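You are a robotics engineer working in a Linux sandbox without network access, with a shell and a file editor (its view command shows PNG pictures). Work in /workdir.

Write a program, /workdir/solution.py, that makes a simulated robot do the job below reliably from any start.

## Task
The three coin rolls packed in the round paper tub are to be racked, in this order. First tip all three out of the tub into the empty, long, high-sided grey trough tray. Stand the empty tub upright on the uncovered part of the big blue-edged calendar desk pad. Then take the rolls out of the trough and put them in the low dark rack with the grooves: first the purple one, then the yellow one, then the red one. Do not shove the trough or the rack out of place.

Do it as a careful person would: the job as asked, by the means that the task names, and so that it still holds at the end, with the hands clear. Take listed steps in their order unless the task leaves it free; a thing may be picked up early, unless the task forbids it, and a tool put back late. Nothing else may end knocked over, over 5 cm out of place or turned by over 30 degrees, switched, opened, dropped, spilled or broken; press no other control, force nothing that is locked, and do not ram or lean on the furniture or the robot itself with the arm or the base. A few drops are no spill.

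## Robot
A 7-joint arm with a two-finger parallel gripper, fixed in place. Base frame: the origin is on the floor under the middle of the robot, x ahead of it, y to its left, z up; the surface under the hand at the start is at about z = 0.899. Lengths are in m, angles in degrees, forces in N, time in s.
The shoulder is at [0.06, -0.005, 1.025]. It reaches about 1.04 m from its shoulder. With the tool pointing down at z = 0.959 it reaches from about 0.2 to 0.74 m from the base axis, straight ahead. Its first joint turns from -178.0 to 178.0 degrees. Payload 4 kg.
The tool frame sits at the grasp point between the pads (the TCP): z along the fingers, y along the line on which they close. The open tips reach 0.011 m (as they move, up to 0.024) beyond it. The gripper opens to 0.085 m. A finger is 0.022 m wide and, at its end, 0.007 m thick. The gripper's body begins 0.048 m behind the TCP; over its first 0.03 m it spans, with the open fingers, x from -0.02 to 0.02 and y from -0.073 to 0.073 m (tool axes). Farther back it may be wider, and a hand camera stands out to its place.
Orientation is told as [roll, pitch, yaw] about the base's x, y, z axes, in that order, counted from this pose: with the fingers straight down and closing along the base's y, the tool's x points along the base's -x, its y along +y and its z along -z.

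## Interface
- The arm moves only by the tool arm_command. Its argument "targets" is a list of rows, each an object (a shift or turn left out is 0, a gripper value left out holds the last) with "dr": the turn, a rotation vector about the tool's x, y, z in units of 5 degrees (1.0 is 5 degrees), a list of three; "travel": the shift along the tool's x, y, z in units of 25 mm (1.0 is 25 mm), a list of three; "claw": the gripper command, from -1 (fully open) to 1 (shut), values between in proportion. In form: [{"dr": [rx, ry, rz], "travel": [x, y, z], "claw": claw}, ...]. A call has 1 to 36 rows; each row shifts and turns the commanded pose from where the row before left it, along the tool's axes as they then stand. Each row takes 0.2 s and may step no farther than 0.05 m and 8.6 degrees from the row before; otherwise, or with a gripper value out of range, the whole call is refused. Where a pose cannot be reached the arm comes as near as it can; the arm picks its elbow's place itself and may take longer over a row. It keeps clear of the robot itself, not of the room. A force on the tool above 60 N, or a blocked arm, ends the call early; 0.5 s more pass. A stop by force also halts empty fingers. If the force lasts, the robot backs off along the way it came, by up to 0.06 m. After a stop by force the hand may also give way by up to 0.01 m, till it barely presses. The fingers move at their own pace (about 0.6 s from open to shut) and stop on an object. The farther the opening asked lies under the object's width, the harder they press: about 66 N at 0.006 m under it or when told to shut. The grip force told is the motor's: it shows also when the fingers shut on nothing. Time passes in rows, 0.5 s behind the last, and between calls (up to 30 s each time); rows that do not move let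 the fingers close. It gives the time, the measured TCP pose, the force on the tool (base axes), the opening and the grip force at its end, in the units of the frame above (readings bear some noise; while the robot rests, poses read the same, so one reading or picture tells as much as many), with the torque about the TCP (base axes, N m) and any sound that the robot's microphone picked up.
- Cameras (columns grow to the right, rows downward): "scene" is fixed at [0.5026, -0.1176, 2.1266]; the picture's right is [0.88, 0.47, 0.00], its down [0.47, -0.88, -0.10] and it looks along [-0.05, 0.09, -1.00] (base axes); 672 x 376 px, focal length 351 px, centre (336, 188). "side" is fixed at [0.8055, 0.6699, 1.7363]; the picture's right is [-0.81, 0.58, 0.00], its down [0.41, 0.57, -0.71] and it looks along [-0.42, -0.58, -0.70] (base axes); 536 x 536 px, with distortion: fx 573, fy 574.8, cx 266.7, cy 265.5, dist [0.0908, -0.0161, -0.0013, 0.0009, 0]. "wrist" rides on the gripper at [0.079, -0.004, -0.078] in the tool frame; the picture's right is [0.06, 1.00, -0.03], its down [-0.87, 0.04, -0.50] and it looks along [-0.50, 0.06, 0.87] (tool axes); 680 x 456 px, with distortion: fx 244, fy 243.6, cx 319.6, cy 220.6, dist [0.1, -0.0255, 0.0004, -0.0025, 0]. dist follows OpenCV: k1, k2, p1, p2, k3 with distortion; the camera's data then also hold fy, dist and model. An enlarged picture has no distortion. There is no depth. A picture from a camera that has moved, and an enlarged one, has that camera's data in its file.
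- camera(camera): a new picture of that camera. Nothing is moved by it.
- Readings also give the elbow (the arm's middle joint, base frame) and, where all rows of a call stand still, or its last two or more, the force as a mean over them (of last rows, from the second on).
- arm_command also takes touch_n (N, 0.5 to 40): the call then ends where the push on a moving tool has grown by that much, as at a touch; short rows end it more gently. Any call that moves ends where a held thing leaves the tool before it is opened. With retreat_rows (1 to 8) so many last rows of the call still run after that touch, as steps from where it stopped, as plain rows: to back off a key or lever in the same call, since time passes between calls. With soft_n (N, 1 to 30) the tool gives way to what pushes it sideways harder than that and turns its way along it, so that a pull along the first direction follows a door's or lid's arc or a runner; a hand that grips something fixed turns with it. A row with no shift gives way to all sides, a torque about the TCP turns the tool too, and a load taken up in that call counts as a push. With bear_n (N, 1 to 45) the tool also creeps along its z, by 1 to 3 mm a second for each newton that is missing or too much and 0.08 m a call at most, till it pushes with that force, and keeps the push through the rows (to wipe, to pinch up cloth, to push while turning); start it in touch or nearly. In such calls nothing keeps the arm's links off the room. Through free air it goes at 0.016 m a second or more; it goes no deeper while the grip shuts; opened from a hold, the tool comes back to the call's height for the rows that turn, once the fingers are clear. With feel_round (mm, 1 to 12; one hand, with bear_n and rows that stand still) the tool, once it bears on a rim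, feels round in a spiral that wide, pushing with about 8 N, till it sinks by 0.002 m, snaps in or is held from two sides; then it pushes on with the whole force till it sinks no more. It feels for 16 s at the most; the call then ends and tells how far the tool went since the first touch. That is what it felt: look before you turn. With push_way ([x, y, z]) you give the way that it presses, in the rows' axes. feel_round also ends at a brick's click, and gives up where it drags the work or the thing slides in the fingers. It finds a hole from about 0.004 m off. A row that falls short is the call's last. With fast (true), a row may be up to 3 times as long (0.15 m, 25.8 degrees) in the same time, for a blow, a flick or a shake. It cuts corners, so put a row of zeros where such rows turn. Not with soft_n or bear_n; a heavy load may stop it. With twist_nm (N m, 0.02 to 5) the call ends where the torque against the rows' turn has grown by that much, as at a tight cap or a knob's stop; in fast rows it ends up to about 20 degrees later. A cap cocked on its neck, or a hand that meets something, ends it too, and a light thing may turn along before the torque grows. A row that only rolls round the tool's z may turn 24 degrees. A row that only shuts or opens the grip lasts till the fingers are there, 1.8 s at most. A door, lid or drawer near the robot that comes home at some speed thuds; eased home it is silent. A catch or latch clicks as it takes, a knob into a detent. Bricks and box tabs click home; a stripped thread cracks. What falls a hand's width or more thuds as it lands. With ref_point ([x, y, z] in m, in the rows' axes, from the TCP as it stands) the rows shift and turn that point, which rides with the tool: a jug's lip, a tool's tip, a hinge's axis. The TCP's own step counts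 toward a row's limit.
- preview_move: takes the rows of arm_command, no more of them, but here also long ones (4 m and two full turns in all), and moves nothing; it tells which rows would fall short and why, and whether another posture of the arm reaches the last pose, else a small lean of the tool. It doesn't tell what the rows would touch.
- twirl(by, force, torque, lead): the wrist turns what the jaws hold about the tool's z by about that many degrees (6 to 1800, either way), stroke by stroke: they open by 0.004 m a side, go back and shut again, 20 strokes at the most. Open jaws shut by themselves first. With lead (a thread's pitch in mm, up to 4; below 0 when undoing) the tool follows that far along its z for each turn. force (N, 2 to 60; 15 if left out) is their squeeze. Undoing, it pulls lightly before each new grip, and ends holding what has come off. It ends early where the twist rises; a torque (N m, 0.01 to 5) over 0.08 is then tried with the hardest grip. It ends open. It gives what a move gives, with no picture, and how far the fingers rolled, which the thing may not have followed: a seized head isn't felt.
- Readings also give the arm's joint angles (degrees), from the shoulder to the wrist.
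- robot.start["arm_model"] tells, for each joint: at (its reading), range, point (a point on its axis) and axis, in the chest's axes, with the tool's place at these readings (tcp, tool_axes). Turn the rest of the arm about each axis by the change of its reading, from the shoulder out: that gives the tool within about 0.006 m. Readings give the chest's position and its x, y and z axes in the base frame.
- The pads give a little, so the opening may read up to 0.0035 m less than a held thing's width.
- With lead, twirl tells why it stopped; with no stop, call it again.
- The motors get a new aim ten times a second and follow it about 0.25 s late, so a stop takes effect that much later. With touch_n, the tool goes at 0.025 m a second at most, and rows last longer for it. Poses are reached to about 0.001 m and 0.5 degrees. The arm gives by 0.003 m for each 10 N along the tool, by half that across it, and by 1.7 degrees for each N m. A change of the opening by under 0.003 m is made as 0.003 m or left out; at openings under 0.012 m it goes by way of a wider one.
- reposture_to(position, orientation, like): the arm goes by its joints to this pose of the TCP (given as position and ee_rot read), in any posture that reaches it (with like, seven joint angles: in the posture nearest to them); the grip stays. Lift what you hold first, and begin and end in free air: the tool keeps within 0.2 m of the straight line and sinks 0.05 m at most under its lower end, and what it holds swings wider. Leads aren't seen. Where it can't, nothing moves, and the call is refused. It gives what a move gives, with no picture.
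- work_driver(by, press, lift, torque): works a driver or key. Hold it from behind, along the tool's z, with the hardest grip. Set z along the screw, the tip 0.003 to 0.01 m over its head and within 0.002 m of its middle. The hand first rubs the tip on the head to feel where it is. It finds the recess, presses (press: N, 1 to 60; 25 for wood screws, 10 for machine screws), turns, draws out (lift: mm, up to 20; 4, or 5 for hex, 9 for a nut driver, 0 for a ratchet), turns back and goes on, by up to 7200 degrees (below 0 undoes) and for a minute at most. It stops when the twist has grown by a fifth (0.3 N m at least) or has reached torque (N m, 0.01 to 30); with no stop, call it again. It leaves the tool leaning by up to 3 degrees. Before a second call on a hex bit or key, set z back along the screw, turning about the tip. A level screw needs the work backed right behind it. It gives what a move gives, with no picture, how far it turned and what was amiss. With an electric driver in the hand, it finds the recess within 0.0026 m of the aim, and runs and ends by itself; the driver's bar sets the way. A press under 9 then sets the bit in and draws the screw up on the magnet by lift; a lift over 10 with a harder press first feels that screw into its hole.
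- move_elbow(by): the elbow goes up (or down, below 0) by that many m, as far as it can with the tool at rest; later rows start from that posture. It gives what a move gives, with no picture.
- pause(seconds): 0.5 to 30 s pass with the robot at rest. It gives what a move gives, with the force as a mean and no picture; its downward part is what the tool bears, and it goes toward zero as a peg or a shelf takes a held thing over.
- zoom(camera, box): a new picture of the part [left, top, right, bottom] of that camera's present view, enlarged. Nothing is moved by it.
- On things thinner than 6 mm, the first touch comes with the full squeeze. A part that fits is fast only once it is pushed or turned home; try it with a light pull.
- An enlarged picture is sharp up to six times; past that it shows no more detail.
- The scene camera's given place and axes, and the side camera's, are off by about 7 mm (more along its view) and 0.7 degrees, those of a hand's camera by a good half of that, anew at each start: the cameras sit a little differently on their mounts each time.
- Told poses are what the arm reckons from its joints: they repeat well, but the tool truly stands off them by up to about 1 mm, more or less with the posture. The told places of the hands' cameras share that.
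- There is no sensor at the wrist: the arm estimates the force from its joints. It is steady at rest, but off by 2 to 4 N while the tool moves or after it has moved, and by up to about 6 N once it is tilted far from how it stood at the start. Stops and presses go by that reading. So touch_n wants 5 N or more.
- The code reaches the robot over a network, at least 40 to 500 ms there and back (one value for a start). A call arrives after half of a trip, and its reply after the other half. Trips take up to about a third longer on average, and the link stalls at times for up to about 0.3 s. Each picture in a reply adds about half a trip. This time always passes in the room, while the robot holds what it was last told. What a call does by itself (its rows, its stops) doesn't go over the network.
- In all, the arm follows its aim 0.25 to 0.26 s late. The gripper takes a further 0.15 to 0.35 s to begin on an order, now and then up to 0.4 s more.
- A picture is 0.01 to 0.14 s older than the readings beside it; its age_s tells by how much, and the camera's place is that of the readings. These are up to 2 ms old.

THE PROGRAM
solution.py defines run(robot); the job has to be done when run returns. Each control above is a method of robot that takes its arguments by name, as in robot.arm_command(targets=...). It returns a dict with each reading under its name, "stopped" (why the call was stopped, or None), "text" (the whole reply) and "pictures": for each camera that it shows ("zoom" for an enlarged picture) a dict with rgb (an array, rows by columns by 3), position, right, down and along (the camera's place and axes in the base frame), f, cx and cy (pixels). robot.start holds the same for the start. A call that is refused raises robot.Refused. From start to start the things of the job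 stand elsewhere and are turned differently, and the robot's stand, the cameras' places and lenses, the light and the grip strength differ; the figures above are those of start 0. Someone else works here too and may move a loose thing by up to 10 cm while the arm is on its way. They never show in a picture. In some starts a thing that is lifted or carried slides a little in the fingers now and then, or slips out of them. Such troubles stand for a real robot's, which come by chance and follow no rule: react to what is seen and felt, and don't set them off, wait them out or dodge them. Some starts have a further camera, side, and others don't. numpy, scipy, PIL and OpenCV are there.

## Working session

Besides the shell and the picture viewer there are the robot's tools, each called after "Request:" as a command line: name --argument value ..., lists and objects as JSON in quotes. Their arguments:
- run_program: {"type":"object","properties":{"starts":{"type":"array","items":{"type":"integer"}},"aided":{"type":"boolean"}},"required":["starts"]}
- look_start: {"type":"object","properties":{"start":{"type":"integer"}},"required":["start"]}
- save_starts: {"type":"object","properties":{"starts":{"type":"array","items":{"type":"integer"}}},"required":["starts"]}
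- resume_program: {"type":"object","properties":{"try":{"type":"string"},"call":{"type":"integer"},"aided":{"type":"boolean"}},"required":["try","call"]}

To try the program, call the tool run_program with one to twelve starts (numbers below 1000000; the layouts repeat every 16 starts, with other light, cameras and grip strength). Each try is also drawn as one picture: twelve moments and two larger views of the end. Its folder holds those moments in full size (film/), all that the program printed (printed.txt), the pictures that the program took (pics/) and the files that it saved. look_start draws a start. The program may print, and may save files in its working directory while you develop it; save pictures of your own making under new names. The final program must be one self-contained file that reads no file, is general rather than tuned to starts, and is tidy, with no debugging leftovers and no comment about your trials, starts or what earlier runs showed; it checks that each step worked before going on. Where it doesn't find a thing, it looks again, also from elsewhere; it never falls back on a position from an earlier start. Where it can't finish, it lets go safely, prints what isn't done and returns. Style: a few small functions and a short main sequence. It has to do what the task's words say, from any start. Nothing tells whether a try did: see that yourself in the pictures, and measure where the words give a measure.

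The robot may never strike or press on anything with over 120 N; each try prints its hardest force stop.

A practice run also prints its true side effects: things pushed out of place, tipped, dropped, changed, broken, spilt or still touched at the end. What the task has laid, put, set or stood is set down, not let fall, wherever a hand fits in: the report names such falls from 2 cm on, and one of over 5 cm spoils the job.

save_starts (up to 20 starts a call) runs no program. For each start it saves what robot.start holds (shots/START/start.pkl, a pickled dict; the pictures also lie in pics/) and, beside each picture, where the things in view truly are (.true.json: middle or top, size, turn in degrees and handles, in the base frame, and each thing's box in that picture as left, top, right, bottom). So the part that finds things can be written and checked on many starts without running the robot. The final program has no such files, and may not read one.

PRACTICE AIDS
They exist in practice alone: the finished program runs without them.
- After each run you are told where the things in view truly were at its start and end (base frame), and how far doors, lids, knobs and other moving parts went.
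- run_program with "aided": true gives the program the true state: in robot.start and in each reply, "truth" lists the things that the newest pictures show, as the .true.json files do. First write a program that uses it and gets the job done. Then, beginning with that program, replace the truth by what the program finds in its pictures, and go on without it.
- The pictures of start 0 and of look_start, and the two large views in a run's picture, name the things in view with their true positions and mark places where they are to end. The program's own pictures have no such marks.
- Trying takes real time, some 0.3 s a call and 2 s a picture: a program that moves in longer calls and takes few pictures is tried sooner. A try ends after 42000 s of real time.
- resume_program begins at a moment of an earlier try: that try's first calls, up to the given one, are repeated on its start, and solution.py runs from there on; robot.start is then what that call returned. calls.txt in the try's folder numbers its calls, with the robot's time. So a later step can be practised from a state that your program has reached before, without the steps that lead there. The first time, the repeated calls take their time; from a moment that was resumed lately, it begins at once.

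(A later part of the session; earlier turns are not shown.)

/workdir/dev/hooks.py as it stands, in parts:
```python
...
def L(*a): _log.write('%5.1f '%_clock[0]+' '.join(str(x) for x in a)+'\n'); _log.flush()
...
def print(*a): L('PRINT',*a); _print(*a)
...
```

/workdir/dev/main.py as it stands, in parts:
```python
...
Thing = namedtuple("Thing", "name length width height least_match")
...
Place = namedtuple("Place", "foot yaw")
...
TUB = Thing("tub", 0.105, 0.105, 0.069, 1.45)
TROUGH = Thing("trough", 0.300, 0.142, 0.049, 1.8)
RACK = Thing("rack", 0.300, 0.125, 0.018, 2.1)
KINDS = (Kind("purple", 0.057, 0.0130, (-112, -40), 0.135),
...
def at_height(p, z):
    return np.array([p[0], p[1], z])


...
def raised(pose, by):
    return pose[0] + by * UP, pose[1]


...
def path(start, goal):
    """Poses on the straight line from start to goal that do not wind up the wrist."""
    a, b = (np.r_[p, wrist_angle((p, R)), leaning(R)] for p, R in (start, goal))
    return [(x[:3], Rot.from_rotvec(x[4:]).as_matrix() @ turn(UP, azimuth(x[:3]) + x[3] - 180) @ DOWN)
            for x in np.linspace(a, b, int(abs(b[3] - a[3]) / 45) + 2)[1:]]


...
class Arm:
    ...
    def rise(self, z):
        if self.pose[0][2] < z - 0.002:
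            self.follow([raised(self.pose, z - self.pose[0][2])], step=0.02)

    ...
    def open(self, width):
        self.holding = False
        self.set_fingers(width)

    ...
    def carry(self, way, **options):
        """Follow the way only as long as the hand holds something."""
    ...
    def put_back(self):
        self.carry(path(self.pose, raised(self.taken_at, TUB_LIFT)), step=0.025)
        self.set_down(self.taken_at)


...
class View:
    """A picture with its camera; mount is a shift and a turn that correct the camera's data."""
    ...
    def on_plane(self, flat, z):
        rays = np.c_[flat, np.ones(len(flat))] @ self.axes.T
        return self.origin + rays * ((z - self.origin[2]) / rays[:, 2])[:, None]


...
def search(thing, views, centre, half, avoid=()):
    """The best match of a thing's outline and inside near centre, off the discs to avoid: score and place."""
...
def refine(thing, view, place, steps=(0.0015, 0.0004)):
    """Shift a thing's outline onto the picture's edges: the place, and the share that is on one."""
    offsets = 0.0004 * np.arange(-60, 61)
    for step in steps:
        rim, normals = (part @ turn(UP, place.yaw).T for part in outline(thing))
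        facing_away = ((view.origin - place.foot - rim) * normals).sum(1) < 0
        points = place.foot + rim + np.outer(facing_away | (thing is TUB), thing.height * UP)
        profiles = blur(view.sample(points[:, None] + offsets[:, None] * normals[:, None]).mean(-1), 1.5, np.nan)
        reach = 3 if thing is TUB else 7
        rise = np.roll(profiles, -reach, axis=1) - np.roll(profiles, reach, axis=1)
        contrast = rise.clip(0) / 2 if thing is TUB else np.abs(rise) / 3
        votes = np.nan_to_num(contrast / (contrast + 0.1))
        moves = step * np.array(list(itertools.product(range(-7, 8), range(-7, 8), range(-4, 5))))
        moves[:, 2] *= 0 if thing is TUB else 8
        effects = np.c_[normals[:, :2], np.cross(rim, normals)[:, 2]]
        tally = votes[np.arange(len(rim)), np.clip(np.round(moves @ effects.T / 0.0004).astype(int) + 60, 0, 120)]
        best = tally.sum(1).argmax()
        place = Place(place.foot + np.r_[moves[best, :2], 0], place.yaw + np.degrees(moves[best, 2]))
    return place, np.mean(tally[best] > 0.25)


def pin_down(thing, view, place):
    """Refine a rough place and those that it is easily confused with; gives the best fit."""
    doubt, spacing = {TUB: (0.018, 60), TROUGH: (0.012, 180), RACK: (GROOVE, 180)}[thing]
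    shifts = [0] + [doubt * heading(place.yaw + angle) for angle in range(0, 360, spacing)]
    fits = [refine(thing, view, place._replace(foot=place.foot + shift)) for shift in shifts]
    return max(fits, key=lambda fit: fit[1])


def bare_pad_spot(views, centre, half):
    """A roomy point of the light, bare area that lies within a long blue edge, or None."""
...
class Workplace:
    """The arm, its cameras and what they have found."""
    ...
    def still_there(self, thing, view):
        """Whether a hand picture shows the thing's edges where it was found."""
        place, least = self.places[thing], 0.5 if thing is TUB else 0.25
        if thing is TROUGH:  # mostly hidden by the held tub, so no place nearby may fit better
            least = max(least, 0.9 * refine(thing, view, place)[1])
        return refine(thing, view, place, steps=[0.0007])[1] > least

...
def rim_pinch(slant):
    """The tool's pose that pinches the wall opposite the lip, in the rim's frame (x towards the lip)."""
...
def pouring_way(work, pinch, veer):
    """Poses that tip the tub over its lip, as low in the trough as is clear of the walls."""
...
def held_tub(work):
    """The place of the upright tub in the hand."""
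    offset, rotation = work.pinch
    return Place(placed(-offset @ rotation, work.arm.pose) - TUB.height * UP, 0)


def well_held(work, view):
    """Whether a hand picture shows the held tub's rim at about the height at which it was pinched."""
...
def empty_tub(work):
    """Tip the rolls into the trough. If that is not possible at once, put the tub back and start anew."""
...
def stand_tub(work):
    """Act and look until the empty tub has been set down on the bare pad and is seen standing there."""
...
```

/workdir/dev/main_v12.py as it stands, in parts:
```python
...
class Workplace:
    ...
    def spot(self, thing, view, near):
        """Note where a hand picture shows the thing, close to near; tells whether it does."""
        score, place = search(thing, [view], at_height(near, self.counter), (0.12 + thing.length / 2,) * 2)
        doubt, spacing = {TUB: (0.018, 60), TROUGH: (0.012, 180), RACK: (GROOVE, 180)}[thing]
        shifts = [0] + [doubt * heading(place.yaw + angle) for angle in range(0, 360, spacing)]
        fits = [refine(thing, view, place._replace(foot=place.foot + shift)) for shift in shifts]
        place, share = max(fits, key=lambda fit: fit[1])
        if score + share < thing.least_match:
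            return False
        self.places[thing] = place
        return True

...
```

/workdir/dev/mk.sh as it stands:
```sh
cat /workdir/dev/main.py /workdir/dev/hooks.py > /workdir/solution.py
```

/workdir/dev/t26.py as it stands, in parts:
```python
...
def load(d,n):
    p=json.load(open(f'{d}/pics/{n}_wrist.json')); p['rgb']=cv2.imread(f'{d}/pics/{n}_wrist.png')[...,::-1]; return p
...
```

```bash
cd /workdir && python - <<'E'
s=open('dev/main.py').read()
def rep(a,b,n=1):
    global s
    assert s.count(a)==n,(a,s.count(a))
    s=s.replace(a,b)
rep('''RACK = Thing("rack"''','''TROUGH_MOUTH = TROUGH._replace(length=0.294, width=0.136)
RACK = Thing("rack"''')
rep('''    offsets = 0.0004 * np.arange(-60, 61)
''','''    offsets = 0.0004 * np.arange(-60, 61)
    lit_rim = thing in (TUB, TROUGH_MOUTH)  # a sharp step from the shaded inner wall to the rim's top
''')
rep('facing_away | (thing is TUB)','facing_away | lit_rim')
rep('reach = 3 if thing is TUB else 7','reach = 3 if lit_rim else 7')
rep('rise.clip(0) / 2 if thing is TUB else','rise.clip(0) / 2 if lit_rim else')
rep('''    return max(fits, key=lambda fit: fit[1])


def bare''','''    place, share = max(fits, key=lambda fit: fit[1])
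    return refine(TROUGH_MOUTH, view, place, (0.001, 0.0004)) if thing is TROUGH else (place, share)


def bare''')
open('dev/main.py','w').write(s)
E
cat > dev/t29.py <<'E'
import sys,glob,pickle,numpy as np
sys.path.insert(0,'/workdir/dev')
from main import *
from multiprocessing import Pool
R=pickle.load(open('/tmp/t24.pkl','rb'))
F=sorted([r for r in R if r[2]>0.1],key=lambda r:-r[4]-r[5])[:90]
T=sorted([r for r in R if r[2]<0.008 and r[3]<0.04],key=lambda r:r[4]+r[5])[:12]
fs=glob.glob('/workdir/runs/0[3-5]*/shots.pkl')
def job(r):
    f=[x for x in fs if x[-28:-10]==r[0]][0]
    s=[s for s in pickle.load(open(f,'rb')) if s['n']==r[1]][0]
    t=s['truth']['narrow tray']; z=t['foot_top_z'][0]; v=View(s['pic'])
    near=at_height(v.on_plane(np.array([[0,-0.21]]),z+0.049)[0],z)
    score,place=search(TROUGH,[v],near,(0.27,0.27)); p,sh=pin_down(TROUGH,v,place)
    return score,sh,r[5]
if __name__=='__main__':
    with Pool(2) as P: A=np.array(P.map(job,F+T))
    np.set_printoptions(precision=2,suppress=True,linewidth=200)
    f,t=A[:len(F)],A[len(F):]
    print('false',f[np.argsort(-f[:,0]-f[:,1])[:6]].T); print('true',t.T)
E
python dev/t29.py
```

```text
false [[1.31 1.29 1.22 1.23 1.24 1.2 ]
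 [0.51 0.51 0.54 0.53 0.5  0.54]
 [0.52 0.57 0.48 0.51 0.52 0.51]]
true [[1.26 1.04 1.32 1.23 1.28 1.34 1.33 1.2  1.29 1.35 1.32 1.24]
 [0.99 0.87 0.93 0.82 0.78 0.85 1.   0.81 0.76 0.98 0.75 0.84]
 [0.56 0.88 0.64 0.79 0.81 0.75 0.8  0.94 0.86 0.8  0.84 0.93]]
```

```bash
cd /workdir && cp dev/main.py dev/main_v13.py && cat dev/main.py dev/hooks.py > solution.py
```

```text
(no output)
```

Request:
run_program --starts '[655022,45,87,151,480003,55]' --aided true

```text
start 655022: the program ran to its end; ended at 378 s after 256 calls; force stops 0; side effects: none; picture: runs/064_start655022/film.png
truly, at the start (base frame, m): paper tub middle [0.499, 0.083, 0.934], turned -85.0 degrees; narrow tray middle [0.394, -0.066, 0.924], turned 65.0 degrees; desk pad top [0.506, 0.265, 0.902], turned -96.0 degrees; two euro coin roll middle [0.513, 0.084, 0.916], turned 95.0 degrees; coin roll tray middle [0.321, -0.401, 0.908], turned 91.0 degrees; one euro coin roll middle [0.486, 0.082, 0.915], turned 95.0 degrees; five cent coin roll middle [0.497, 0.082, 0.934], turned -85.0 degrees
truly, at the end (base frame, m): paper tub middle [0.546, 0.302, 0.937], turned -124.0 degrees; narrow tray middle [0.391, -0.072, 0.924], turned 65.0 degrees; desk pad top [0.506, 0.265, 0.902], turned -96.0 degrees; two euro coin roll middle [0.319, -0.384, 0.917], turned 1.0 degrees; coin roll tray middle [0.321, -0.401, 0.908], turned 91.0 degrees; one euro coin roll middle [0.321, -0.42, 0.915], turned 2.0 degrees; five cent coin roll middle [0.319, -0.348, 0.915], turned 2.0 degrees; plus key middle [0.549, -0.335, 0.919], slid to -0.0 (shut 0.0, open 0.002); equals key middle [0.552, -0.307, 0.919], slid to -0.0 (shut 0.0, open 0.002); ten euro banknote middle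 [0.574, -0.405, 0.904], its own corners [[0.508, -0.433, 0.904], [0.635, -0.443, 0.904], [0.64, -0.376, 0.904], [0.513, -0.367, 0.904]], 100% lying open; comma key middle [0.555, -0.279, 0.919], slid to -0.0 (shut 0.0, open 0.002); minus key middle [0.575, -0.337, 0.919], slid to -0.0 (shut 0.0, open 0.002); three key middle [0.578, -0.31, 0.919], slid to -0.0 (shut 0.0, open 0.002); zero key middle [0.557, -0.251, 0.919], slid to -0.0 (shut 0.0, open 0.002); receipt pad middle [0.501, -0.631, 0.902], turned -117.0 degrees; two key middle [0.58, -0.282, 0.919], slid to -0.0 (shut 0.0, open 0.002)
truly, parts that move: pay out key slides from 0 (shut) to 2 (open) mm: -0 at the start, -0 to -0 on the way, -0 at the end; plus five key slides from 0 (shut) to 2 (open) mm: -0 at the start, -0 to -0 on the way, -0 at the end; ok key slides from 0 (shut) to 2 (open) mm: -0 at the start, -0 to -0 on the way, -0 at the end; plus ten key slides from 0 (shut) to 2 (open) mm: -0 at the start, -0 to -0 on the way, -0 at the end; zero key slides from 0 (shut) to 2 (open) mm: -0 at the start, -0 to -0 on the way, -0 at the end; comma key slides from 0 (shut) to 2 (open) mm: -0 at the start, -0 to -0 on the way, -0 at the end; one key slides from 0 (shut) to 2 (open) mm: -0 at the start, -0 to -0 on the way, -0 at the end; equals key slides from 0 (shut) to 2 (open) mm: -0 at the start, -0 to -0 on the way, -0 at the end

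start 45: the program ran to its end; ended at 317 s after 206 calls; force stops 0; side effects: none; picture: runs/064_start45/film.png
truly, at the start (base frame, m): paper tub middle [0.447, 0.193, 0.931], turned -99.0 degrees; narrow tray middle [0.439, -0.038, 0.921], turned 1.0 degrees; desk pad top [0.442, 0.385, 0.899], turned -87.0 degrees; two euro coin roll middle [0.464, 0.191, 0.913], turned 81.0 degrees; coin roll tray middle [0.444, -0.43, 0.905], turned 80.0 degrees; one euro coin roll middle [0.43, 0.196, 0.912], turned 77.0 degrees; five cent coin roll middle [0.445, 0.194, 0.928], turned -100.0 degrees; player card middle [0.581, -0.009, 0.944], turned -87.0 degrees; ok key middle [0.591, 0.108, 0.93], slid to -0.0 (shut 0.0, open 0.002); player card middle [0.617, -0.007, 0.944], turned -87.0 degrees; pay out key middle [0.588, 0.16, 0.93], slid to -0.0 (shut 0.0, open 0.002); plus ten key middle [0.629, 0.11, 0.93], slid to -0.0 (shut 0.0, open 0.002); plus five key middle [0.626, 0.162, 0.93], slid to -0.0 (shut 0.0, open 0.002); player card middle [0.653, -0.005, 0.944], turned -87.0 degrees; zero key middle [0.576, -0.116, 0.916], slid to -0.0 (shut 0.0, open 0.002); one key middle [0.601, -0.114, 0.916], slid to -0.0 (shut 0.0, open 0.002)
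truly, at the end (base frame, m): paper tub middle [0.428, 0.396, 0.934], turned -105.0 degrees; narrow tray middle [0.438, -0.039, 0.921], turned 0.0 degrees; desk pad top [0.442, 0.385, 0.899], turned -87.0 degrees; two euro coin roll middle [0.446, -0.417, 0.914], turned -10.0 degrees; coin roll tray middle [0.443, -0.43, 0.905], turned 80.0 degrees; one euro coin roll middle [0.435, -0.485, 0.913], turned -10.0 degrees; five cent coin roll middle [0.453, -0.376, 0.912], turned 170.0 degrees; ten euro banknote middle [0.616, -0.264, 0.901], its own corners [[0.556, -0.303, 0.901], [0.683, -0.292, 0.901], [0.677, -0.226, 0.901], [0.55, -0.236, 0.901]], 100% lying open; receipt pad middle [0.663, -0.516, 0.899], turned -103.0 degrees; plus key middle [0.581, -0.199, 0.916], slid to -0.0 (shut 0.0, open 0.002); minus key middle [0.607, -0.198, 0.916], slid to -0.0 (shut 0.0, open 0.002); equals key middle [0.579, -0.171, 0.916], slid to -0.0 (shut 0.0, open 0.002); bell button middle [0.621, -0.681, 0.956], slid to -0.0 (shut 0.0, open 0.005); times key middle [0.632, -0.196, 0.916], slid to -0.0 (shut 0.0, open 0.002); three key middle [0.605, -0.17, 0.916], slid to -0.0 (shut 0.0, open 0.002); comma key middle [0.577, -0.144, 0.916], slid to -0.0 (shut 0.0, open 0.002)
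truly, parts that move: ok key slides from 0 (shut) to 2 (open) mm: -0 at the start, -0 to -0 on the way, -0 at the end; pay out key slides from 0 (shut) to 2 (open) mm: -0 at the start, -0 to -0 on the way, -0 at the end; plus ten key slides from 0 (shut) to 2 (open) mm: -0 at the start, -0 to -0 on the way, -0 at the end; plus five key slides from 0 (shut) to 2 (open) mm: -0 at the start, -0 to -0 on the way, -0 at the end; zero key slides from 0 (shut) to 2 (open) mm: -0 at the start, -0 to -0 on the way, -0 at the end; one key slides from 0 (shut) to 2 (open) mm: -0 at the start, -0 to -0 on the way, -0 at the end; comma key slides from 0 (shut) to 2 (open) mm: -0 at the start, -0 to -0 on the way, -0 at the end; equals key slides from 0 (shut) to 2 (open) mm: -0 at the start, -0 to -0 on the way, -0 at the end

start 87: the program ran to its end; ended at 270 s after 178 calls; force stops 0; side effects: none; picture: runs/064_start87/film.png
truly, at the start (base frame, m): paper tub middle [0.477, 0.179, 0.929], turned -84.0 degrees; narrow tray middle [0.393, -0.056, 0.919], turned 8.0 degrees; desk pad top [0.452, 0.367, 0.898], turned -83.0 degrees; two euro coin roll middle [0.491, 0.181, 0.911], turned 95.0 degrees; coin roll tray middle [0.511, -0.576, 0.904], turned -85.0 degrees; one euro coin roll middle [0.461, 0.176, 0.91], turned 95.0 degrees; five cent coin roll middle [0.474, 0.179, 0.929], turned -85.0 degrees; player card middle [0.57, -0.027, 0.942], turned -77.0 degrees; player card middle [0.605, -0.019, 0.942], turned -77.0 degrees; player card middle [0.64, -0.011, 0.942], turned -77.0 degrees; ok key middle [0.615, 0.098, 0.928], slid to -0.0 (shut 0.0, open 0.002); zero key middle [0.589, -0.126, 0.914], slid to -0.0 (shut 0.0, open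 0.002); pay out key middle [0.609, 0.15, 0.928], slid to -0.0 (shut 0.0, open 0.002); card rack middle [0.638, -0.011, 0.908], turned -77.0 degrees; comma key middle [0.594, -0.154, 0.914], slid to -0.0 (shut 0.0, open 0.002); player card middle [0.675, -0.003, 0.942], turned -77.0 degrees
truly, at the end (base frame, m): paper tub middle [0.474, 0.394, 0.932], turned -124.0 degrees; narrow tray middle [0.393, -0.057, 0.919], turned 8.0 degrees; desk pad top [0.452, 0.367, 0.898], turned -83.0 degrees; two euro coin roll middle [0.511, -0.556, 0.912], turned 5.0 degrees; coin roll tray middle [0.511, -0.577, 0.904], turned -85.0 degrees; one euro coin roll middle [0.506, -0.518, 0.911], turned 5.0 degrees; five cent coin roll middle [0.504, -0.487, 0.91], turned 5.0 degrees; bell button middle [0.688, -0.688, 0.954], slid to -0.0 (shut 0.0, open 0.005); desk bell middle [0.688, -0.688, 0.92], turned -83.0 degrees; receipt pad middle [0.696, -0.478, 0.898], turned -113.0 degrees; rubber stamp middle [0.82, -0.567, 0.934], turned -75.0 degrees; ink pad middle [0.818, -0.683, 0.903], turned -83.0 degrees; ten euro banknote middle [0.661, -0.272, 0.899], its own corners [[0.603, -0.314, 0.899], [0.728, -0.296, 0.899], [0.719, -0.23, 0.899], [0.593, -0.248, 0.899]], 100% lying open; plus key middle [0.602, -0.209, 0.914], slid to -0.0 (shut 0.0, open 0.002); minus key middle [0.628, -0.205, 0.914], slid to -0.0 (shut 0.0, open 0.002); banknote tray middle [0.733, -0.264, 0.902], turned -83.0 degrees
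truly, parts that move: ok key slides from 0 (shut) to 2 (open) mm: -0 at the start, -0 to -0 on the way, -0 at the end; zero key slides from 0 (shut) to 2 (open) mm: -0 at the start, -0 to -0 on the way, -0 at the end; pay out key slides from 0 (shut) to 2 (open) mm: -0 at the start, -0 to -0 on the way, -0 at the end; comma key slides from 0 (shut) to 2 (open) mm: -0 at the start, -0 to -0 on the way, -0 at the end; plus five key slides from 0 (shut) to 2 (open) mm: -0 at the start, -0 to -0 on the way, -0 at the end; plus ten key slides from 0 (shut) to 2 (open) mm: -0 at the start, -0 to -0 on the way, -0 at the end; one key slides from 0 (shut) to 2 (open) mm: -0 at the start, -0 to -0 on the way, -0 at the end; equals key slides from 0 (shut) to 2 (open) mm: -0 at the start, -0 to -0 on the way, -0 at the end

start 151: the program ran to its end; ended at 282 s after 183 calls; force stops 0; side effects: none; picture: runs/064_start151/film.png
truly, at the start (base frame, m): paper tub middle [0.477, 0.179, 0.929], turned -84.0 degrees; narrow tray middle [0.393, -0.056, 0.919], turned 8.0 degrees; desk pad top [0.452, 0.367, 0.898], turned -83.0 degrees; two euro coin roll middle [0.491, 0.181, 0.911], turned 95.0 degrees; coin roll tray middle [0.511, -0.576, 0.904], turned -85.0 degrees; one euro coin roll middle [0.46, 0.176, 0.91], turned 95.0 degrees; five cent coin roll middle [0.473, 0.179, 0.929], turned -85.0 degrees; player card middle [0.57, -0.027, 0.942], turned -77.0 degrees; player card middle [0.605, -0.019, 0.942], turned -77.0 degrees; ok key middle [0.615, 0.098, 0.928], slid to -0.0 (shut 0.0, open 0.002); player card middle [0.64, -0.011, 0.942], turned -77.0 degrees; pay out key middle [0.609, 0.15, 0.928], slid to -0.0 (shut 0.0, open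 0.002); zero key middle [0.589, -0.126, 0.914], slid to -0.0 (shut 0.0, open 0.002); card rack middle [0.638, -0.011, 0.908], turned -77.0 degrees; plus ten key middle [0.653, 0.103, 0.928], slid to -0.0 (shut 0.0, open 0.002); player card middle [0.675, -0.003, 0.942], turned -77.0 degrees
truly, at the end (base frame, m): paper tub middle [0.464, 0.362, 0.932], turned -126.0 degrees; narrow tray middle [0.393, -0.057, 0.919], turned 8.0 degrees; desk pad top [0.452, 0.367, 0.898], turned -83.0 degrees; two euro coin roll middle [0.51, -0.561, 0.912], turned 6.0 degrees; coin roll tray middle [0.511, -0.577, 0.904], turned -85.0 degrees; one euro coin roll middle [0.509, -0.525, 0.911], turned 5.0 degrees; five cent coin roll middle [0.505, -0.486, 0.909], turned 5.0 degrees; bell button middle [0.688, -0.688, 0.954], slid to -0.0 (shut 0.0, open 0.005); desk bell middle [0.688, -0.688, 0.92], turned -83.0 degrees; receipt pad middle [0.696, -0.478, 0.898], turned -113.0 degrees; rubber stamp middle [0.82, -0.567, 0.934], turned -75.0 degrees; ink pad middle [0.818, -0.683, 0.903], turned -83.0 degrees; ten euro banknote middle [0.661, -0.272, 0.899], its own corners [[0.603, -0.314, 0.899], [0.728, -0.296, 0.899], [0.719, -0.23, 0.899], [0.593, -0.248, 0.899]], 100% lying open; plus key middle [0.602, -0.209, 0.914], slid to -0.0 (shut 0.0, open 0.002); minus key middle [0.628, -0.205, 0.914], slid to -0.0 (shut 0.0, open 0.002); banknote tray middle [0.733, -0.264, 0.902], turned -83.0 degrees
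truly, parts that move: ok key slides from 0 (shut) to 2 (open) mm: -0 at the start, -0 to -0 on the way, -0 at the end; pay out key slides from 0 (shut) to 2 (open) mm: -0 at the start, -0 to -0 on the way, -0 at the end; zero key slides from 0 (shut) to 2 (open) mm: -0 at the start, -0 to -0 on the way, -0 at the end; plus ten key slides from 0 (shut) to 2 (open) mm: -0 at the start, -0 to -0 on the way, -0 at the end; plus five key slides from 0 (shut) to 2 (open) mm: -0 at the start, -0 to -0 on the way, -0 at the end; comma key slides from 0 (shut) to 2 (open) mm: -0 at the start, -0 to -0 on the way, -0 at the end; equals key slides from 0 (shut) to 2 (open) mm: -0 at the start, -0 to -0 on the way, -0 at the end; one key slides from 0 (shut) to 2 (open) mm: -0 at the start, -0 to -0 on the way, -0 at the end

start 480003: the program ran to its end; ended at 286 s after 180 calls; force stops 0; side effects: none; picture: runs/064_start480003/film.png
truly, at the start (base frame, m): paper tub middle [0.535, 0.14, 0.938], turned -99.0 degrees; narrow tray middle [0.482, -0.081, 0.927], turned -6.0 degrees; desk pad top [0.56, 0.327, 0.906], turned -95.0 degrees; two euro coin roll middle [0.553, 0.137, 0.92], turned 86.0 degrees; coin roll tray middle [0.416, -0.57, 0.912], turned 71.0 degrees; one euro coin roll middle [0.521, 0.142, 0.919], turned 81.0 degrees; five cent coin roll middle [0.535, 0.14, 0.936], turned -95.0 degrees; pay out key middle [0.669, 0.082, 0.936], slid to -0.0 (shut 0.0, open 0.002); ok key middle [0.664, 0.03, 0.936], slid to -0.0 (shut 0.0, open 0.002); plus five key middle [0.707, 0.079, 0.936], slid to -0.0 (shut 0.0, open 0.002); player card middle [0.626, -0.076, 0.951], turned -95.0 degrees; plus ten key middle [0.702, 0.027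, 0.936], slid to -0.0 (shut 0.0, open 0.002)
truly, at the end (base frame, m): paper tub middle [0.589, 0.339, 0.941], turned -137.0 degrees; narrow tray middle [0.482, -0.081, 0.927], turned -6.0 degrees; desk pad top [0.56, 0.327, 0.906], turned -95.0 degrees; two euro coin roll middle [0.423, -0.555, 0.92], turned -19.0 degrees; coin roll tray middle [0.416, -0.57, 0.912], turned 71.0 degrees; one euro coin roll middle [0.434, -0.519, 0.919], turned -19.0 degrees; five cent coin roll middle [0.409, -0.589, 0.918], turned 161.0 degrees; bell button middle [0.574, -0.754, 0.963], slid to -0.0 (shut 0.0, open 0.005); receipt pad middle [0.622, -0.633, 0.906], turned -83.0 degrees; desk bell middle [0.574, -0.754, 0.928], turned -95.0 degrees; ten euro banknote middle [0.633, -0.341, 0.908], its own corners [[0.567, -0.37, 0.907], [0.694, -0.379, 0.907], [0.698, -0.312, 0.907], [0.572, -0.304, 0.907]], 100% lying open; plus key middle [0.607, -0.272, 0.922], slid to -0.0 (shut 0.0, open 0.002); minus key middle [0.633, -0.274, 0.922], slid to -0.0 (shut 0.0, open 0.002); rubber stamp middle [0.728, -0.663, 0.942], turned -87.0 degrees; equals key middle [0.61, -0.244, 0.922], slid to -0.0 (shut 0.0, open 0.002); times key middle [0.659, -0.276, 0.922], slid to -0.0 (shut 0.0, open 0.002)
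truly, parts that move: pay out key slides from 0 (shut) to 2 (open) mm: -0 at the start, -0 to -0 on the way, -0 at the end; ok key slides from 0 (shut) to 2 (open) mm: -0 at the start, -0 to -0 on the way, -0 at the end; plus five key slides from 0 (shut) to 2 (open) mm: -0 at the start, -0 to -0 on the way, -0 at the end; plus ten key slides from 0 (shut) to 2 (open) mm: -0 at the start, -0 to -0 on the way, -0 at the end; zero key slides from 0 (shut) to 2 (open) mm: -0 at the start, -0 to -0 on the way, -0 at the end; comma key slides from 0 (shut) to 2 (open) mm: -0 at the start, -0 to -0 on the way, -0 at the end; one key slides from 0 (shut) to 2 (open) mm: -0 at the start, -0 to -0 on the way, -0 at the end; equals key slides from 0 (shut) to 2 (open) mm: -0 at the start, -0 to -0 on the way, -0 at the end

start 55: the program ran to its end; ended at 295 s after 181 calls; force stops 0; side effects: none; picture: runs/064_start55/film.png
truly, at the start (base frame, m): paper tub middle [0.477, 0.179, 0.929], turned -84.0 degrees; narrow tray middle [0.393, -0.056, 0.919], turned 8.0 degrees; desk pad top [0.452, 0.367, 0.898], turned -83.0 degrees; two euro coin roll middle [0.491, 0.181, 0.911], turned 95.0 degrees; coin roll tray middle [0.511, -0.576, 0.904], turned -85.0 degrees; one euro coin roll middle [0.461, 0.177, 0.91], turned 95.0 degrees; five cent coin roll middle [0.474, 0.179, 0.929], turned -85.0 degrees; player card middle [0.57, -0.027, 0.942], turned -77.0 degrees; player card middle [0.605, -0.019, 0.942], turned -77.0 degrees; ok key middle [0.615, 0.098, 0.928], slid to -0.0 (shut 0.0, open 0.002); pay out key middle [0.609, 0.15, 0.928], slid to -0.0 (shut 0.0, open 0.002); player card middle [0.64, -0.011, 0.942], turned -77.0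 degrees; plus ten key middle [0.653, 0.103, 0.928], slid to -0.0 (shut 0.0, open 0.002); plus five key middle [0.647, 0.154, 0.928], slid to -0.0 (shut 0.0, open 0.002); player card middle [0.675, -0.003, 0.942], turned -77.0 degrees; card rack middle [0.638, -0.011, 0.908], turned -77.0 degrees
truly, at the end (base frame, m): paper tub middle [0.422, 0.395, 0.932], turned -120.0 degrees; narrow tray middle [0.393, -0.057, 0.919], turned 8.0 degrees; desk pad top [0.452, 0.367, 0.898], turned -83.0 degrees; two euro coin roll middle [0.51, -0.555, 0.912], turned 5.0 degrees; coin roll tray middle [0.511, -0.576, 0.904], turned -85.0 degrees; one euro coin roll middle [0.504, -0.521, 0.91], turned 5.0 degrees; five cent coin roll middle [0.503, -0.486, 0.91], turned 5.0 degrees; desk bell middle [0.688, -0.688, 0.92], turned -83.0 degrees; receipt pad middle [0.696, -0.478, 0.898], turned -113.0 degrees; rubber stamp middle [0.82, -0.567, 0.934], turned -75.0 degrees; ink pad middle [0.818, -0.683, 0.903], turned -83.0 degrees; ten euro banknote middle [0.661, -0.272, 0.899], its own corners [[0.603, -0.314, 0.899], [0.728, -0.296, 0.899], [0.719, -0.23, 0.899], [0.593, -0.248, 0.899]], 100% lying open; plus key middle [0.602, -0.209, 0.914], slid to -0.0 (shut 0.0, open 0.002); minus key middle [0.628, -0.205, 0.914], slid to -0.0 (shut 0.0, open 0.002); equals key middle [0.598, -0.182, 0.914], slid to -0.0 (shut 0.0, open 0.002); banknote tray middle [0.733, -0.264, 0.902], turned -83.0 degrees
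truly, parts that move: ok key slides from 0 (shut) to 2 (open) mm: -0 at the start, -0 to -0 on the way, -0 at the end; pay out key slides from 0 (shut) to 2 (open) mm: -0 at the start, -0 to -0 on the way, -0 at the end; plus ten key slides from 0 (shut) to 2 (open) mm: -0 at the start, -0 to -0 on the way, -0 at the end; plus five key slides from 0 (shut) to 2 (open) mm: -0 at the start, -0 to -0 on the way, -0 at the end; zero key slides from 0 (shut) to 2 (open) mm: -0 at the start, -0 to -0 on the way, -0 at the end; comma key slides from 0 (shut) to 2 (open) mm: -0 at the start, -0 to -0 on the way, -0 at the end; one key slides from 0 (shut) to 2 (open) mm: -0 at the start, -0 to -0 on the way, -0 at the end; equals key slides from 0 (shut) to 2 (open) mm: -0 at the start, -0 to -0 on the way, -0 at the end
```

```bash
cd /workdir && python dev/sm.py 064 | grep -v "E grasps\|moved \(purple\|yellow\|red\)" | cut -c1-220; grep "tub in hand" runs/064_start655022/log.txt runs/064_start45/log.txt | cut -c10-120
```

```text
== 064_start151
282.3 real 308 grip 76 tilts 0 1 1 80 98 113 2 2 2 2 refused 1 previews 3 {'trough': (0.7, 0.97), 'tub': (0.8, 0.94), 'rack': (1.1, 0.98), 'roll1': (1.5, 0.92), 'roll2': (0.8, 0.75)}
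== 064_start45
268.4 NUDGED take True tip w 0.0216 g 17.1 F [0.3, -1.0, 0.4]
273.9 NUDGED drawn red
316.8 real 344 grip 26 tilts 0 13 13 80 98 113 11 11 11 10 refused 1 previews 1 {'trough': (1.8, 0.95), 'tub': (0.9, 0.89), 'rack': (1.1, 1.0), 'roll1': (1.9, 0.97), 'roll2': (1.2, 0.97)}
== 064_start480003
285.9 real 303 grip 29 tilts 0 0 1 79 98 113 4 4 4 4 refused 0 previews 3 {'trough': (1.1, 1.0), 'tub': (1.1, 1.0), 'rack': (2.4, 1.0), 'roll1': (2.1, 0.86), 'roll2': (1.7, 0.74)}
== 064_start55
294.3 real 314 grip 77 tilts 0 0 1 80 98 113 2 2 2 2 refused 1 previews 1 {'trough': (1.3, 1.0), 'tub': (0.2, 1.0), 'rack': (0.6, 1.0), 'roll1': (1.1, 1.0), 'roll2': (0.8, 0.78)}
== 064_start655022
127.4     moved trough [0.394, -0.066, 0.924] -> [0.391, -0.071, 0.924] yaw 65.0 tilt 0
263.0 NUDGED aside red
377.4 real 377 grip 59 tilts 0 0 1 81 99 114 1 5 5 5 refused 1 previews 9 {'trough': (2.1, 0.96), 'tub': (1.8, 1.0), 'rack': (1.3, 0.99), 'roll1': (1.4, 0.86), 'roll2': (1.0, 0.76)}
== 064_start87
270.2 real 304 grip 29 tilts 0 1 1 80 98 113 2 2 2 2 refused 0 previews 1 {'trough': (1.2, 0.93), 'tub': (2.2, 0.88), 'rack': (1.1, 0.98), 'roll1': (1.2, 1.0), 'roll2': (0.8, 0.78)}
start655022/log.txt:107.2     tub in hand [-10.9  45.3  34.8] tilt 0 foot 0
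start655022/log.txt:109.4     tub in hand [-11.3  45.2  34.5] tilt 0 foot 101
start655022/log.txt:114.3     tub in hand [-10.5  46.6  35.3] tilt 1 foot 100
start655022/log.txt:119.4     tub in hand [-9.3 46.  33.6] tilt 81 foot 42
start655022/log.txt:127.4     tub in hand [-8.9 45.2 33.5] tilt 99 foot 42
start655022/log.txt:134.6     tub in hand [-9.2 45.  33.8] tilt 114 foot 98
start655022/log.txt:139.6     tub in hand [-10.3  46.4  34.7] tilt 1 foot 102
start655022/log.txt:143.4     tub in hand [-8.2 46.3 35.4] tilt 5 foot 102
start655022/log.txt:144.6     tub in hand [-8.1 46.7 35.7] tilt 5 foot 56
start655022/log.txt:147.8     tub in hand [-7.9 46.8 36. ] tilt 5 foot 1
start45/log.txt: 75.7     tub in hand [-15.8  43.7  32.3] tilt 0 foot 0
start45/log.txt: 78.1     tub in hand [-14.1  41.4  42.7] tilt 13 foot 78
start45/log.txt: 81.8     tub in hand [-14.2  41.4  42.6] tilt 13 foot 78
start45/log.txt: 87.5     tub in hand [-8.8 46.6 38.9] tilt 80 foot 9
start45/log.txt: 95.4     tub in hand [-9.2 46.4 38.5] tilt 98 foot 31
start45/log.txt:102.6     tub in hand [-9.3 45.3 38.5] tilt 113 foot 98
start45/log.txt:107.7     tub in hand [-9.  45.7 38.4] tilt 11 foot 88
start45/log.txt:111.7     tub in hand [-9.5 46.3 38.2] tilt 11 foot 89
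start45/log.txt:113.0     tub in hand [-9.2 46.  38.7] tilt 11 foot 45
start45/log.txt:116.2     tub in hand [-9.6 45.5 37.9] tilt 10 foot 0
```

```bash
cd /workdir && cat dev/p13.py; cat > dev/p21.py <<'E'


def _run(robot):
    robot.start['pictures']={c:robot.camera(camera=c)['pictures'][c] for c in ('scene','wrist')}
    work=Workplace(robot); arm=work.arm
    work.counter=0.899; work.pad=np.array([0.53,0.3,0.902])
    work.places[TROUGH]=Place(np.array([0.394,-0.066,0.899]),155); work.places[TUB]=Place(np.array([0.48,0.09,0.899]),0)
    work.pinch=rim_pinch(24); arm.taken_at=raised(arm.pose,-0.08); arm.holding=True
    arm.carry([raised(arm.pose,0.02)])
    pour=pouring_way(work,work.pinch,0)
    arm.carry(path(arm.pose,pour[0]),step=0.025,angle=6)
    view=work.view(); L('NUDGED well held',well_held(work,view),work.still_there(TROUGH,view))
    arm.put_back(); work.places[TUB]=held_tub(work)
    empty_tub(work); stand_tub(work); arm.rise(1.05)
E
cat dev/main.py dev/hooks.py dev/p21.py > solution.py
```

```text
def _run(robot):
    robot.start=dict(robot.start); robot.start['pictures']={c:robot.camera(camera=c)['pictures'][c] for c in ('scene','wrist')}
    work=Workplace(robot); arm=work.arm
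    work.survey()
    work.locate(TROUGH)
    rack_rolls(work)
```

Request:
resume_program --try "061_start655022" --call 167 --aided true

```text
start 655022: the program ran to its end; ended at 543 s after 259 calls; force stops 0; side effects: tub tipped; tub was dropped, not set down; picture: runs/065_start655022/film.png
truly, at the start (base frame, m): paper tub middle [0.499, 0.083, 0.934], turned -85.0 degrees; narrow tray middle [0.394, -0.066, 0.924], turned 65.0 degrees; desk pad top [0.506, 0.265, 0.902], turned -96.0 degrees; two euro coin roll middle [0.513, 0.084, 0.916], turned 95.0 degrees; coin roll tray middle [0.321, -0.401, 0.908], turned 91.0 degrees; one euro coin roll middle [0.486, 0.082, 0.915], turned 95.0 degrees; five cent coin roll middle [0.497, 0.082, 0.934], turned -85.0 degrees
truly, at the end (base frame, m): paper tub middle [0.429, 0.047, 0.947], turned -178.0 degrees; narrow tray middle [0.394, -0.067, 0.924], turned 65.0 degrees; desk pad top [0.506, 0.265, 0.902], turned -96.0 degrees; two euro coin roll middle [0.449, 0.058, 0.919], turned -129.0 degrees; coin roll tray middle [0.338, -0.395, 0.908], turned 88.0 degrees; one euro coin roll middle [0.419, 0.08, 0.921], turned -103.0 degrees; five cent coin roll middle [0.461, 0.111, 0.912], turned 53.0 degrees; player card middle [0.696, -0.164, 0.947], turned -93.0 degrees; player card middle [0.66, -0.162, 0.947], turned -93.0 degrees; player card middle [0.732, -0.166, 0.947], turned -93.0 degrees; player card middle [0.624, -0.16, 0.947], turned -93.0 degrees; player card middle [0.588, -0.158, 0.947], turned -93.0 degrees; card rack middle [0.658, -0.162, 0.912], turned -93.0 degrees; seven key middle [0.635, -0.259, 0.919], slid to -0.0 (shut 0.0, open 0.002); four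 key middle [0.609, -0.256, 0.919], slid to -0.0 (shut 0.0, open 0.002); eight key middle [0.632, -0.287, 0.919], slid to -0.0 (shut 0.0, open 0.002)
truly, parts that move: pay out key slides from 0 (shut) to 2 (open) mm: -0 at the start, -0 to -0 on the way, -0 at the end; ok key slides from 0 (shut) to 2 (open) mm: -0 at the start, -0 to -0 on the way, -0 at the end; plus five key slides from 0 (shut) to 2 (open) mm: -0 at the start, -0 to -0 on the way, -0 at the end; plus ten key slides from 0 (shut) to 2 (open) mm: -0 at the start, -0 to -0 on the way, -0 at the end; zero key slides from 0 (shut) to 2 (open) mm: -0 at the start, -0 to -0 on the way, -0 at the end; comma key slides from 0 (shut) to 2 (open) mm: -0 at the start, -0 to -0 on the way, -0 at the end; one key slides from 0 (shut) to 2 (open) mm: -0 at the start, -0 to -0 on the way, -0 at the end; equals key slides from 0 (shut) to 2 (open) mm: -0 at the start, -0 to -0 on the way, -0 at the end
What the hand held slipped out at 228 s.
What the hand held slipped out at 442 s.
```

```bash
cd /workdir && sed 's/ q \[[^]]*\]//' runs/065_start655022/log.txt | grep -v "preview\|reposture\|repost" | cut -c1-170 | head -64
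```

```text
179.4   #1 picture 0 scene
179.4   #2 picture 1 wrist
181.3     tub in hand [-21.   34.1  62.1] tilt 14 foot 58
181.3   #3 arm_co 1 [0.4305, 0.0814, 1.0645] w 0.006 g 57 F [0.5, 0.5, -3.4] 
186.9     tub in hand [-20.7  37.   61.5] tilt 14 foot 58
186.9   #4 arm_co 24 [0.4381, 0.0259, 1.0637] w 0.006 g 57 F [0.5, 2.3, -6.3] 
186.9   #5 picture 2 wrist
186.9 NUDGED? sagging
186.9 NUDGED well held False True
192.4     tub in hand [-19.9  34.8  61.4] tilt 14 foot 58
192.4   #6 arm_co 21 [0.4304, 0.0818, 1.0636] w 0.006 g 56 F [1.5, -0.1, -4.5] 
193.6     tub in hand [-20.2  35.4  61.9] tilt 14 foot 13
193.6   #7 arm_co 2 [0.4307, 0.0819, 1.0181] w 0.006 g 57 F [-1.2, 0.4, -4.2] 
196.3     tub in hand [-16.8  45.4  53.3] tilt 0 foot 0
196.3   #8 arm_co 6 [0.4304, 0.0819, 0.9832] w 0.0052 g 56 F [0.5, -0.5, -0.7] STOP stopped in row 5: the force on the tool changed by as much as was asked; the commanded
197.7   #9 arm_co 1 [0.4305, 0.082, 0.9832] w 0.016 g 0 F [-0.5, 0.8, 1.1] 
199.0   #10 arm_co 2 [0.431, 0.0821, 1.0095] w 0.016 g 0 F [0.5, -0.2, 0.2] 
201.0   #12 arm_co 4 [0.4316, 0.0818, 1.1202] w 0.016 g 0 F [-1.2, 1.6, 0.2] 
204.7   #15 arm_co 3 [0.3677, -0.1264, 1.0713] w 0.016 g 0 F [0.4, 1.6, 1.0] 
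204.7   #16 picture 3 wrist
204.7 E search trough 1.46 err [-3.  0.] 1.0
204.7 E refine trough 0.70 err [-4.4  2.4] -0.3
207.4   #18 arm_co 2 [0.3675, -0.1262, 1.1206] w 0.016 g 0 F [0.5, 1.7, 1.1] 
212.0   #21 arm_co 3 [0.5324, 0.0481, 1.0615] w 0.016 g 0 F [0.6, 0.8, 2.0] 
212.0   #22 picture 4 wrist
212.0 E search tub 1.10 err [-0.  -0.6] 
212.0 E refine tub 1.00 err [-3.  -0.6] 
212.0 E packing -73.06849709610091
214.1   #23 arm_co 1 [0.5325, 0.0481, 1.0613] w 0.0188 g 0 F [0.5, 0.9, 1.9] 
215.7   #25 arm_co 2 [0.5323, 0.0477, 1.1206] w 0.0188 g 0 F [-0.2, 2.7, -0.7] 
219.6   #28 arm_co 3 [0.4748, -0.0026, 1.0527] w 0.0188 g 0 F [0.2, 1.6, 1.6] 
219.6   #30 picture 5 wrist
221.8   #31 arm_co 3 [0.4255, 0.0765, 1.0131] w 0.0188 g 0 F [0.3, 0.7, 0.5] 
224.6   #32 arm_co 6 [0.4309, 0.0783, 0.9632] w 0.0188 g 0 F [-0.2, 0.4, 2.0] 
226.0     tub in hand [-16.4  43.4  30.7] tilt 0 foot 0
226.0   #33 arm_co 1 [0.4309, 0.0782, 0.9635] w 0.0064 g 57 F [-0.2, -1.2, 3.2] 
227.7     moved tub [0.475, 0.095, 0.934] -> [0.457, 0.095, 0.963] yaw -70.0 tilt 29
227.7     moved purple [0.494, 0.101, 0.917] -> [0.464, 0.1, 0.939] yaw 113.0 tilt 65
227.7     moved yellow [0.46, 0.089, 0.916] -> [0.436, 0.087, 0.954] yaw 111.0 tilt 50
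227.7     moved red [0.476, 0.094, 0.93] -> [0.457, 0.094, 0.96] yaw -69.0 tilt 35
227.7     tub in hand [-35.8  21.7  71.6] tilt 29 foot 6
227.7   #34 arm_co 7 [0.4302, 0.0776, 1.0395] w 0.004 g 54 F [-0.7, -1.0, -4.0] STOP stopped in row 6: the held thing left the tool; the commanded pose is now the measure
227.7 PRINT What the hand held slipped out at 228 s.
229.1   #35 arm_co 1 [0.4307, 0.0777, 1.0396] w 0.018 g 0 F [-1.0, 0.2, 1.3] 
230.8   #37 arm_co 3 [0.4301, 0.0773, 1.1202] w 0.018 g 0 F [-0.8, -0.6, 0.4] 
234.7   #40 arm_co 3 [0.3633, -0.1247, 1.0707] w 0.018 g 0 F [-0.8, 0.3, 0.3] 
234.7   #41 picture 6 wrist
234.7 E search trough 1.43 err [-4.4  2.4] 1.0
234.7 E refine trough 0.88 err [-3.7  3.6] 0.5
237.5   #43 arm_co 2 [0.363, -0.1249, 1.1204] w 0.018 g 0 F [-0.9, 2.7, -0.5] 
242.2   #46 arm_co 3 [0.5304, 0.0563, 1.0613] w 0.018 g 0 F [-0.8, 1.9, 1.3] 
242.2   #47 picture 7 wrist
242.2 E search tub 1.01 err [-6.5 -4.1] 
242.2 E refine tub 1.00 err [-3.9 -1.8] 
242.2 E packing -68.00942550932714
243.8   #48 arm_co 1 [0.5305, 0.0564, 1.0611] w 0.018 g 0 F [-0.3, 1.5, 0.4] 
245.3   #50 arm_co 2 [0.531, 0.056, 1.1205] w 0.018 g 0 F [-0.8, 1.6, 1.0] 
249.2   #53 arm_co 3 [0.4508, -0.0066, 1.0534] w 0.018 g 0 F [-0.1, 1.0, 1.6] 
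249.2   #55 picture 8 wrist
251.3   #56 arm_co 3 [0.3951, 0.0672, 1.0128] w 0.018 g 0 F [-0.6, 0.0, 2.0] 
254.1   #57 arm_co 6 [0.4006, 0.0699, 0.9629] w 0.018 g 0 F [0.3, 0.6, 1.4] 
255.5     tub in hand [-16.6  43.9  31. ] tilt 0 foot 0
255.5   #58 arm_co 1 [0.4008, 0.0696, 0.9637] w 0.0064 g 57 F [0.6, -0.2, 3.0] 
257.7     tub in hand [-15.3  44.8  37.9] tilt 3 foot 91
```

```bash
cd /workdir && sed 's/ q \[[^]]*\]//' runs/065_start655022/log.txt | grep -v "preview\|reposture\|repost" | tail -n +65 | grep -v "w 0.01[0-9]* g 0\|picture" | cut -c1-150 | head -90
```

```text
257.7   #59 arm_co 7 [0.4003, 0.0696, 1.0628] w 0.006 g 57 F [0.7, 0.6, -2.9] 
263.2     tub in hand [-14.9  46.4  37.9] tilt 3 foot 92
263.2   #60 arm_co 24 [0.4294, 0.0318, 1.0639] w 0.006 g 57 F [-1.1, 2.5, -5.4] 
268.1     tub in hand [-13.3  46.8  40.1] tilt 66 foot 37
268.1   #62 arm_co 19 [0.4036, -0.0231, 1.065] w 0.0056 g 56 F [-0.2, -1.6, -6.2] 
271.5     tub in hand [-13.7  45.7  45.8] tilt 12 foot 78
271.5   #63 arm_co 13 [0.4305, 0.0312, 1.0649] w 0.0052 g 56 F [-0.4, 2.3, -5.7] 
271.5 E packing -31.006481467086843
277.3     tub in hand [-12.5  42.8  49.1] tilt 15 foot 74
277.3   #65 arm_co 21 [0.4021, 0.0687, 1.0642] w 0.0048 g 56 F [0.1, 0.3, -4.7] 
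278.5     tub in hand [-12.1  42.6  49.2] tilt 15 foot 28
278.5   #66 arm_co 2 [0.4015, 0.0694, 1.018] w 0.0048 g 55 F [-0.1, 1.4, -4.1] 
281.1     tub in hand [-11.9  43.   48.2] tilt 14 foot -4
281.1   #67 arm_co 6 [0.4021, 0.0687, 0.9851] w 0.0048 g 55 F [-0.4, 0.4, -4.9] STOP stopped in row 5: the force on the tool changed by as much as was
290.3 E search trough 1.45 err [-3.7  0.6] 1.0
290.3 E refine trough 0.69 err [-4.3  1.9] -0.3
297.6 E search tub 1.04 err [-3.7 -2.8] 
297.6 E refine tub 0.98 err [-4.5 -1.7] 
297.6 E packing -64.17727090061803
311.5     tub in hand [-13.7  44.8  29.6] tilt 2 foot -1
311.5   #92 arm_co 1 [0.3896, 0.0775, 0.9626] w 0.0068 g 59 F [0.2, 0.1, 1.4] 
313.7     tub in hand [-13.8  44.9  30.6] tilt 1 foot 100
313.7   #93 arm_co 7 [0.3888, 0.0771, 1.0629] w 0.0068 g 58 F [0.1, 0.8, -5.0] 
319.9     tub in hand [-14.1  46.1  30.9] tilt 1 foot 100
319.9   #94 arm_co 27 [0.4306, 0.0282, 1.0639] w 0.0068 g 58 F [-1.0, 2.0, -5.8] 
324.5     tub in hand [-14.4  46.4  30. ] tilt 65 foot 40
324.5   #96 arm_co 19 [0.4065, -0.022, 1.0658] w 0.0068 g 58 F [-0.5, -1.9, -6.3] 
327.9     tub in hand [-14.8  47.2  31.4] tilt 1 foot 100
327.9   #97 arm_co 12 [0.4304, 0.0288, 1.064] w 0.0068 g 58 F [-0.4, 1.1, -7.5] 
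327.9 E packing -17.433218226534315
334.0     tub in hand [-14.1  44.9  30.6] tilt 1 foot 100
334.0   #99 arm_co 24 [0.3884, 0.0767, 1.0629] w 0.0068 g 58 F [0.2, -0.4, -5.0] 
335.2     tub in hand [-13.9  44.6  30.7] tilt 2 foot 55
335.2   #100 arm_co 2 [0.3886, 0.0764, 1.0185] w 0.0068 g 59 F [-1.3, 0.4, -3.6] 
338.7     tub in hand [-13.5  45.3  30.2] tilt 2 foot -1
338.7   #101 arm_co 6 [0.3889, 0.077, 0.9624] w 0.0068 g 58 F [0.4, 0.3, -1.6] STOP stopped in row 6: the force on the tool changed by as much as was 
347.8 E search trough 1.43 err [-4.3  1.9] 1.0
347.8 E refine trough 0.71 err [-4.5  2. ] -0.3
355.1 E search tub 1.09 err [-4.3 -3.9] 
355.1 E refine tub 1.00 err [-3.9 -2.4] 
355.1 E packing -59.74978951804827
368.5     tub in hand [-15.1  44.4  30.6] tilt 1 foot 0
368.5   #126 arm_co 1 [0.3866, 0.0723, 0.9626] w 0.0068 g 58 F [-0.2, 0.6, 0.6] 
370.7     tub in hand [-15.5  44.6  30.3] tilt 1 foot 100
370.7   #127 arm_co 7 [0.3863, 0.0726, 1.0627] w 0.0068 g 58 F [-0.8, -1.3, -4.6] 
377.1     tub in hand [-15.4  46.   30.8] tilt 1 foot 100
377.1   #128 arm_co 28 [0.4303, 0.028, 1.0641] w 0.0068 g 58 F [0.1, 2.2, -5.8] 
386.5     moved rack [0.321, -0.401, 0.908] -> [0.338, -0.395, 0.908] yaw 88.0 tilt 0
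386.5     tub in hand [-12.   46.6  31.7] tilt 70 foot 40
386.5   #130 arm_co 19 [0.3997, -0.0345, 1.0642] w 0.0064 g 58 F [0.0, 0.7, -6.0] STOP stopped in row 17: the arm was blocked; the commanded pose is n
389.9     tub in hand [-12.9  46.5  33.1] tilt 4 foot 98
389.9   #131 arm_co 13 [0.4301, 0.03, 1.0649] w 0.0064 g 58 F [-0.8, 2.0, -6.0] 
389.9 E packing -17.20166565202031
396.1     tub in hand [-13.3  44.6  33. ] tilt 4 foot 96
396.1   #133 arm_co 24 [0.3875, 0.0748, 1.0633] w 0.0064 g 58 F [-0.5, 0.6, -5.0] 
397.3     tub in hand [-13.2  44.2  32.3] tilt 4 foot 51
397.3   #134 arm_co 2 [0.3876, 0.0741, 1.0183] w 0.0064 g 58 F [-0.7, 0.6, -4.8] 
400.7     tub in hand [-13.3  44.3  32.6] tilt 4 foot -2
400.7   #135 arm_co 6 [0.3873, 0.0741, 0.9655] w 0.0064 g 58 F [-1.2, 2.4, -1.5] STOP stopped in row 6: the force on the tool changed by as much as wa
415.5 E search trough 1.43 err [-4.5  2. ] 1.0
415.5 E refine trough 0.87 err [-4.   3.3] 0.4
422.7 E search tub 1.10 err [-1.7 -1.7] 
422.7 E refine tub 1.00 err [-3.2 -2.1] 
422.7 E packing -46.75115783522846
434.6   #159 arm_co 6 [0.3875, 0.0666, 0.9635] w 0.018 g 1 F [1.9, 0.8, 0.9] 
436.1     tub in hand [-16.3  44.3  31.3] tilt 1 foot 0
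436.1   #160 arm_co 1 [0.3873, 0.0665, 0.9637] w 0.006 g 57 F [0.1, 1.2, 0.8] 
438.3     tub in hand [-16.2  43.9  30.9] tilt 1 foot 100
438.3   #161 arm_co 7 [0.3876, 0.0659, 1.0644] w 0.006 g 57 F [0.8, 0.5, -4.0] 
442.3     moved tub [0.42, 0.101, 1.035] -> [0.429, 0.047, 0.947] yaw -178.0 tilt 84
442.3     moved purple [0.434, 0.114, 1.017] -> [0.449, 0.058, 0.919] yaw -129.0 tilt 132
442.3     moved yellow [0.422, 0.091, 1.016] -> [0.419, 0.08, 0.921] yaw -103.0 tilt 172
442.3     moved red [0.424, 0.103, 1.036] -> [0.461, 0.111, 0.912] yaw 53.0 tilt 156
442.3   #162 arm_co 28 [0.411, 0.0448, 1.0644] w 0.0 g 46 F [-1.3, 2.4, 0.9] STOP stopped in row 17: the held thing left the tool; the commanded pose 
442.3 PRINT What the hand held slipped out at 442 s.
450.8 E search trough 1.39 err [-4.   4.3] 1.0
450.8 E refine trough 0.70 err [-4.7  2.2] -0.2
458.1 E search tub 0.55 err [-2.5 -7.6] 
458.1 E refine tub 0.47 err [ 6.1 15.8] 
463.6 E search tub 0.67 err [ 6.5 34.4] 
468.9 E search tub 0.80 err [29.  38.9] 
468.9 E refine tub 0.33 err [11.4 38.9] 
468.9 E search tub 1.17 err [ 182. -174.] 
468.9 E search tub 1.06 err [ 257. -201.] 
484.1 E search tub 0.80 err [ 198.5 -211.5] 
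484.1 E refine tub 0.44 err [ 227.4 -214.1] 
484.1 E search tub 1.09 err [ 263. -201.] 
484.1 E search tub 1.06 err [ 257. -201.] 
489.9 E search tub 0.77 err [ 261.5 -217.5] 
489.9 E refine tub 0.52 err [ 262.7 -223. ] 
```

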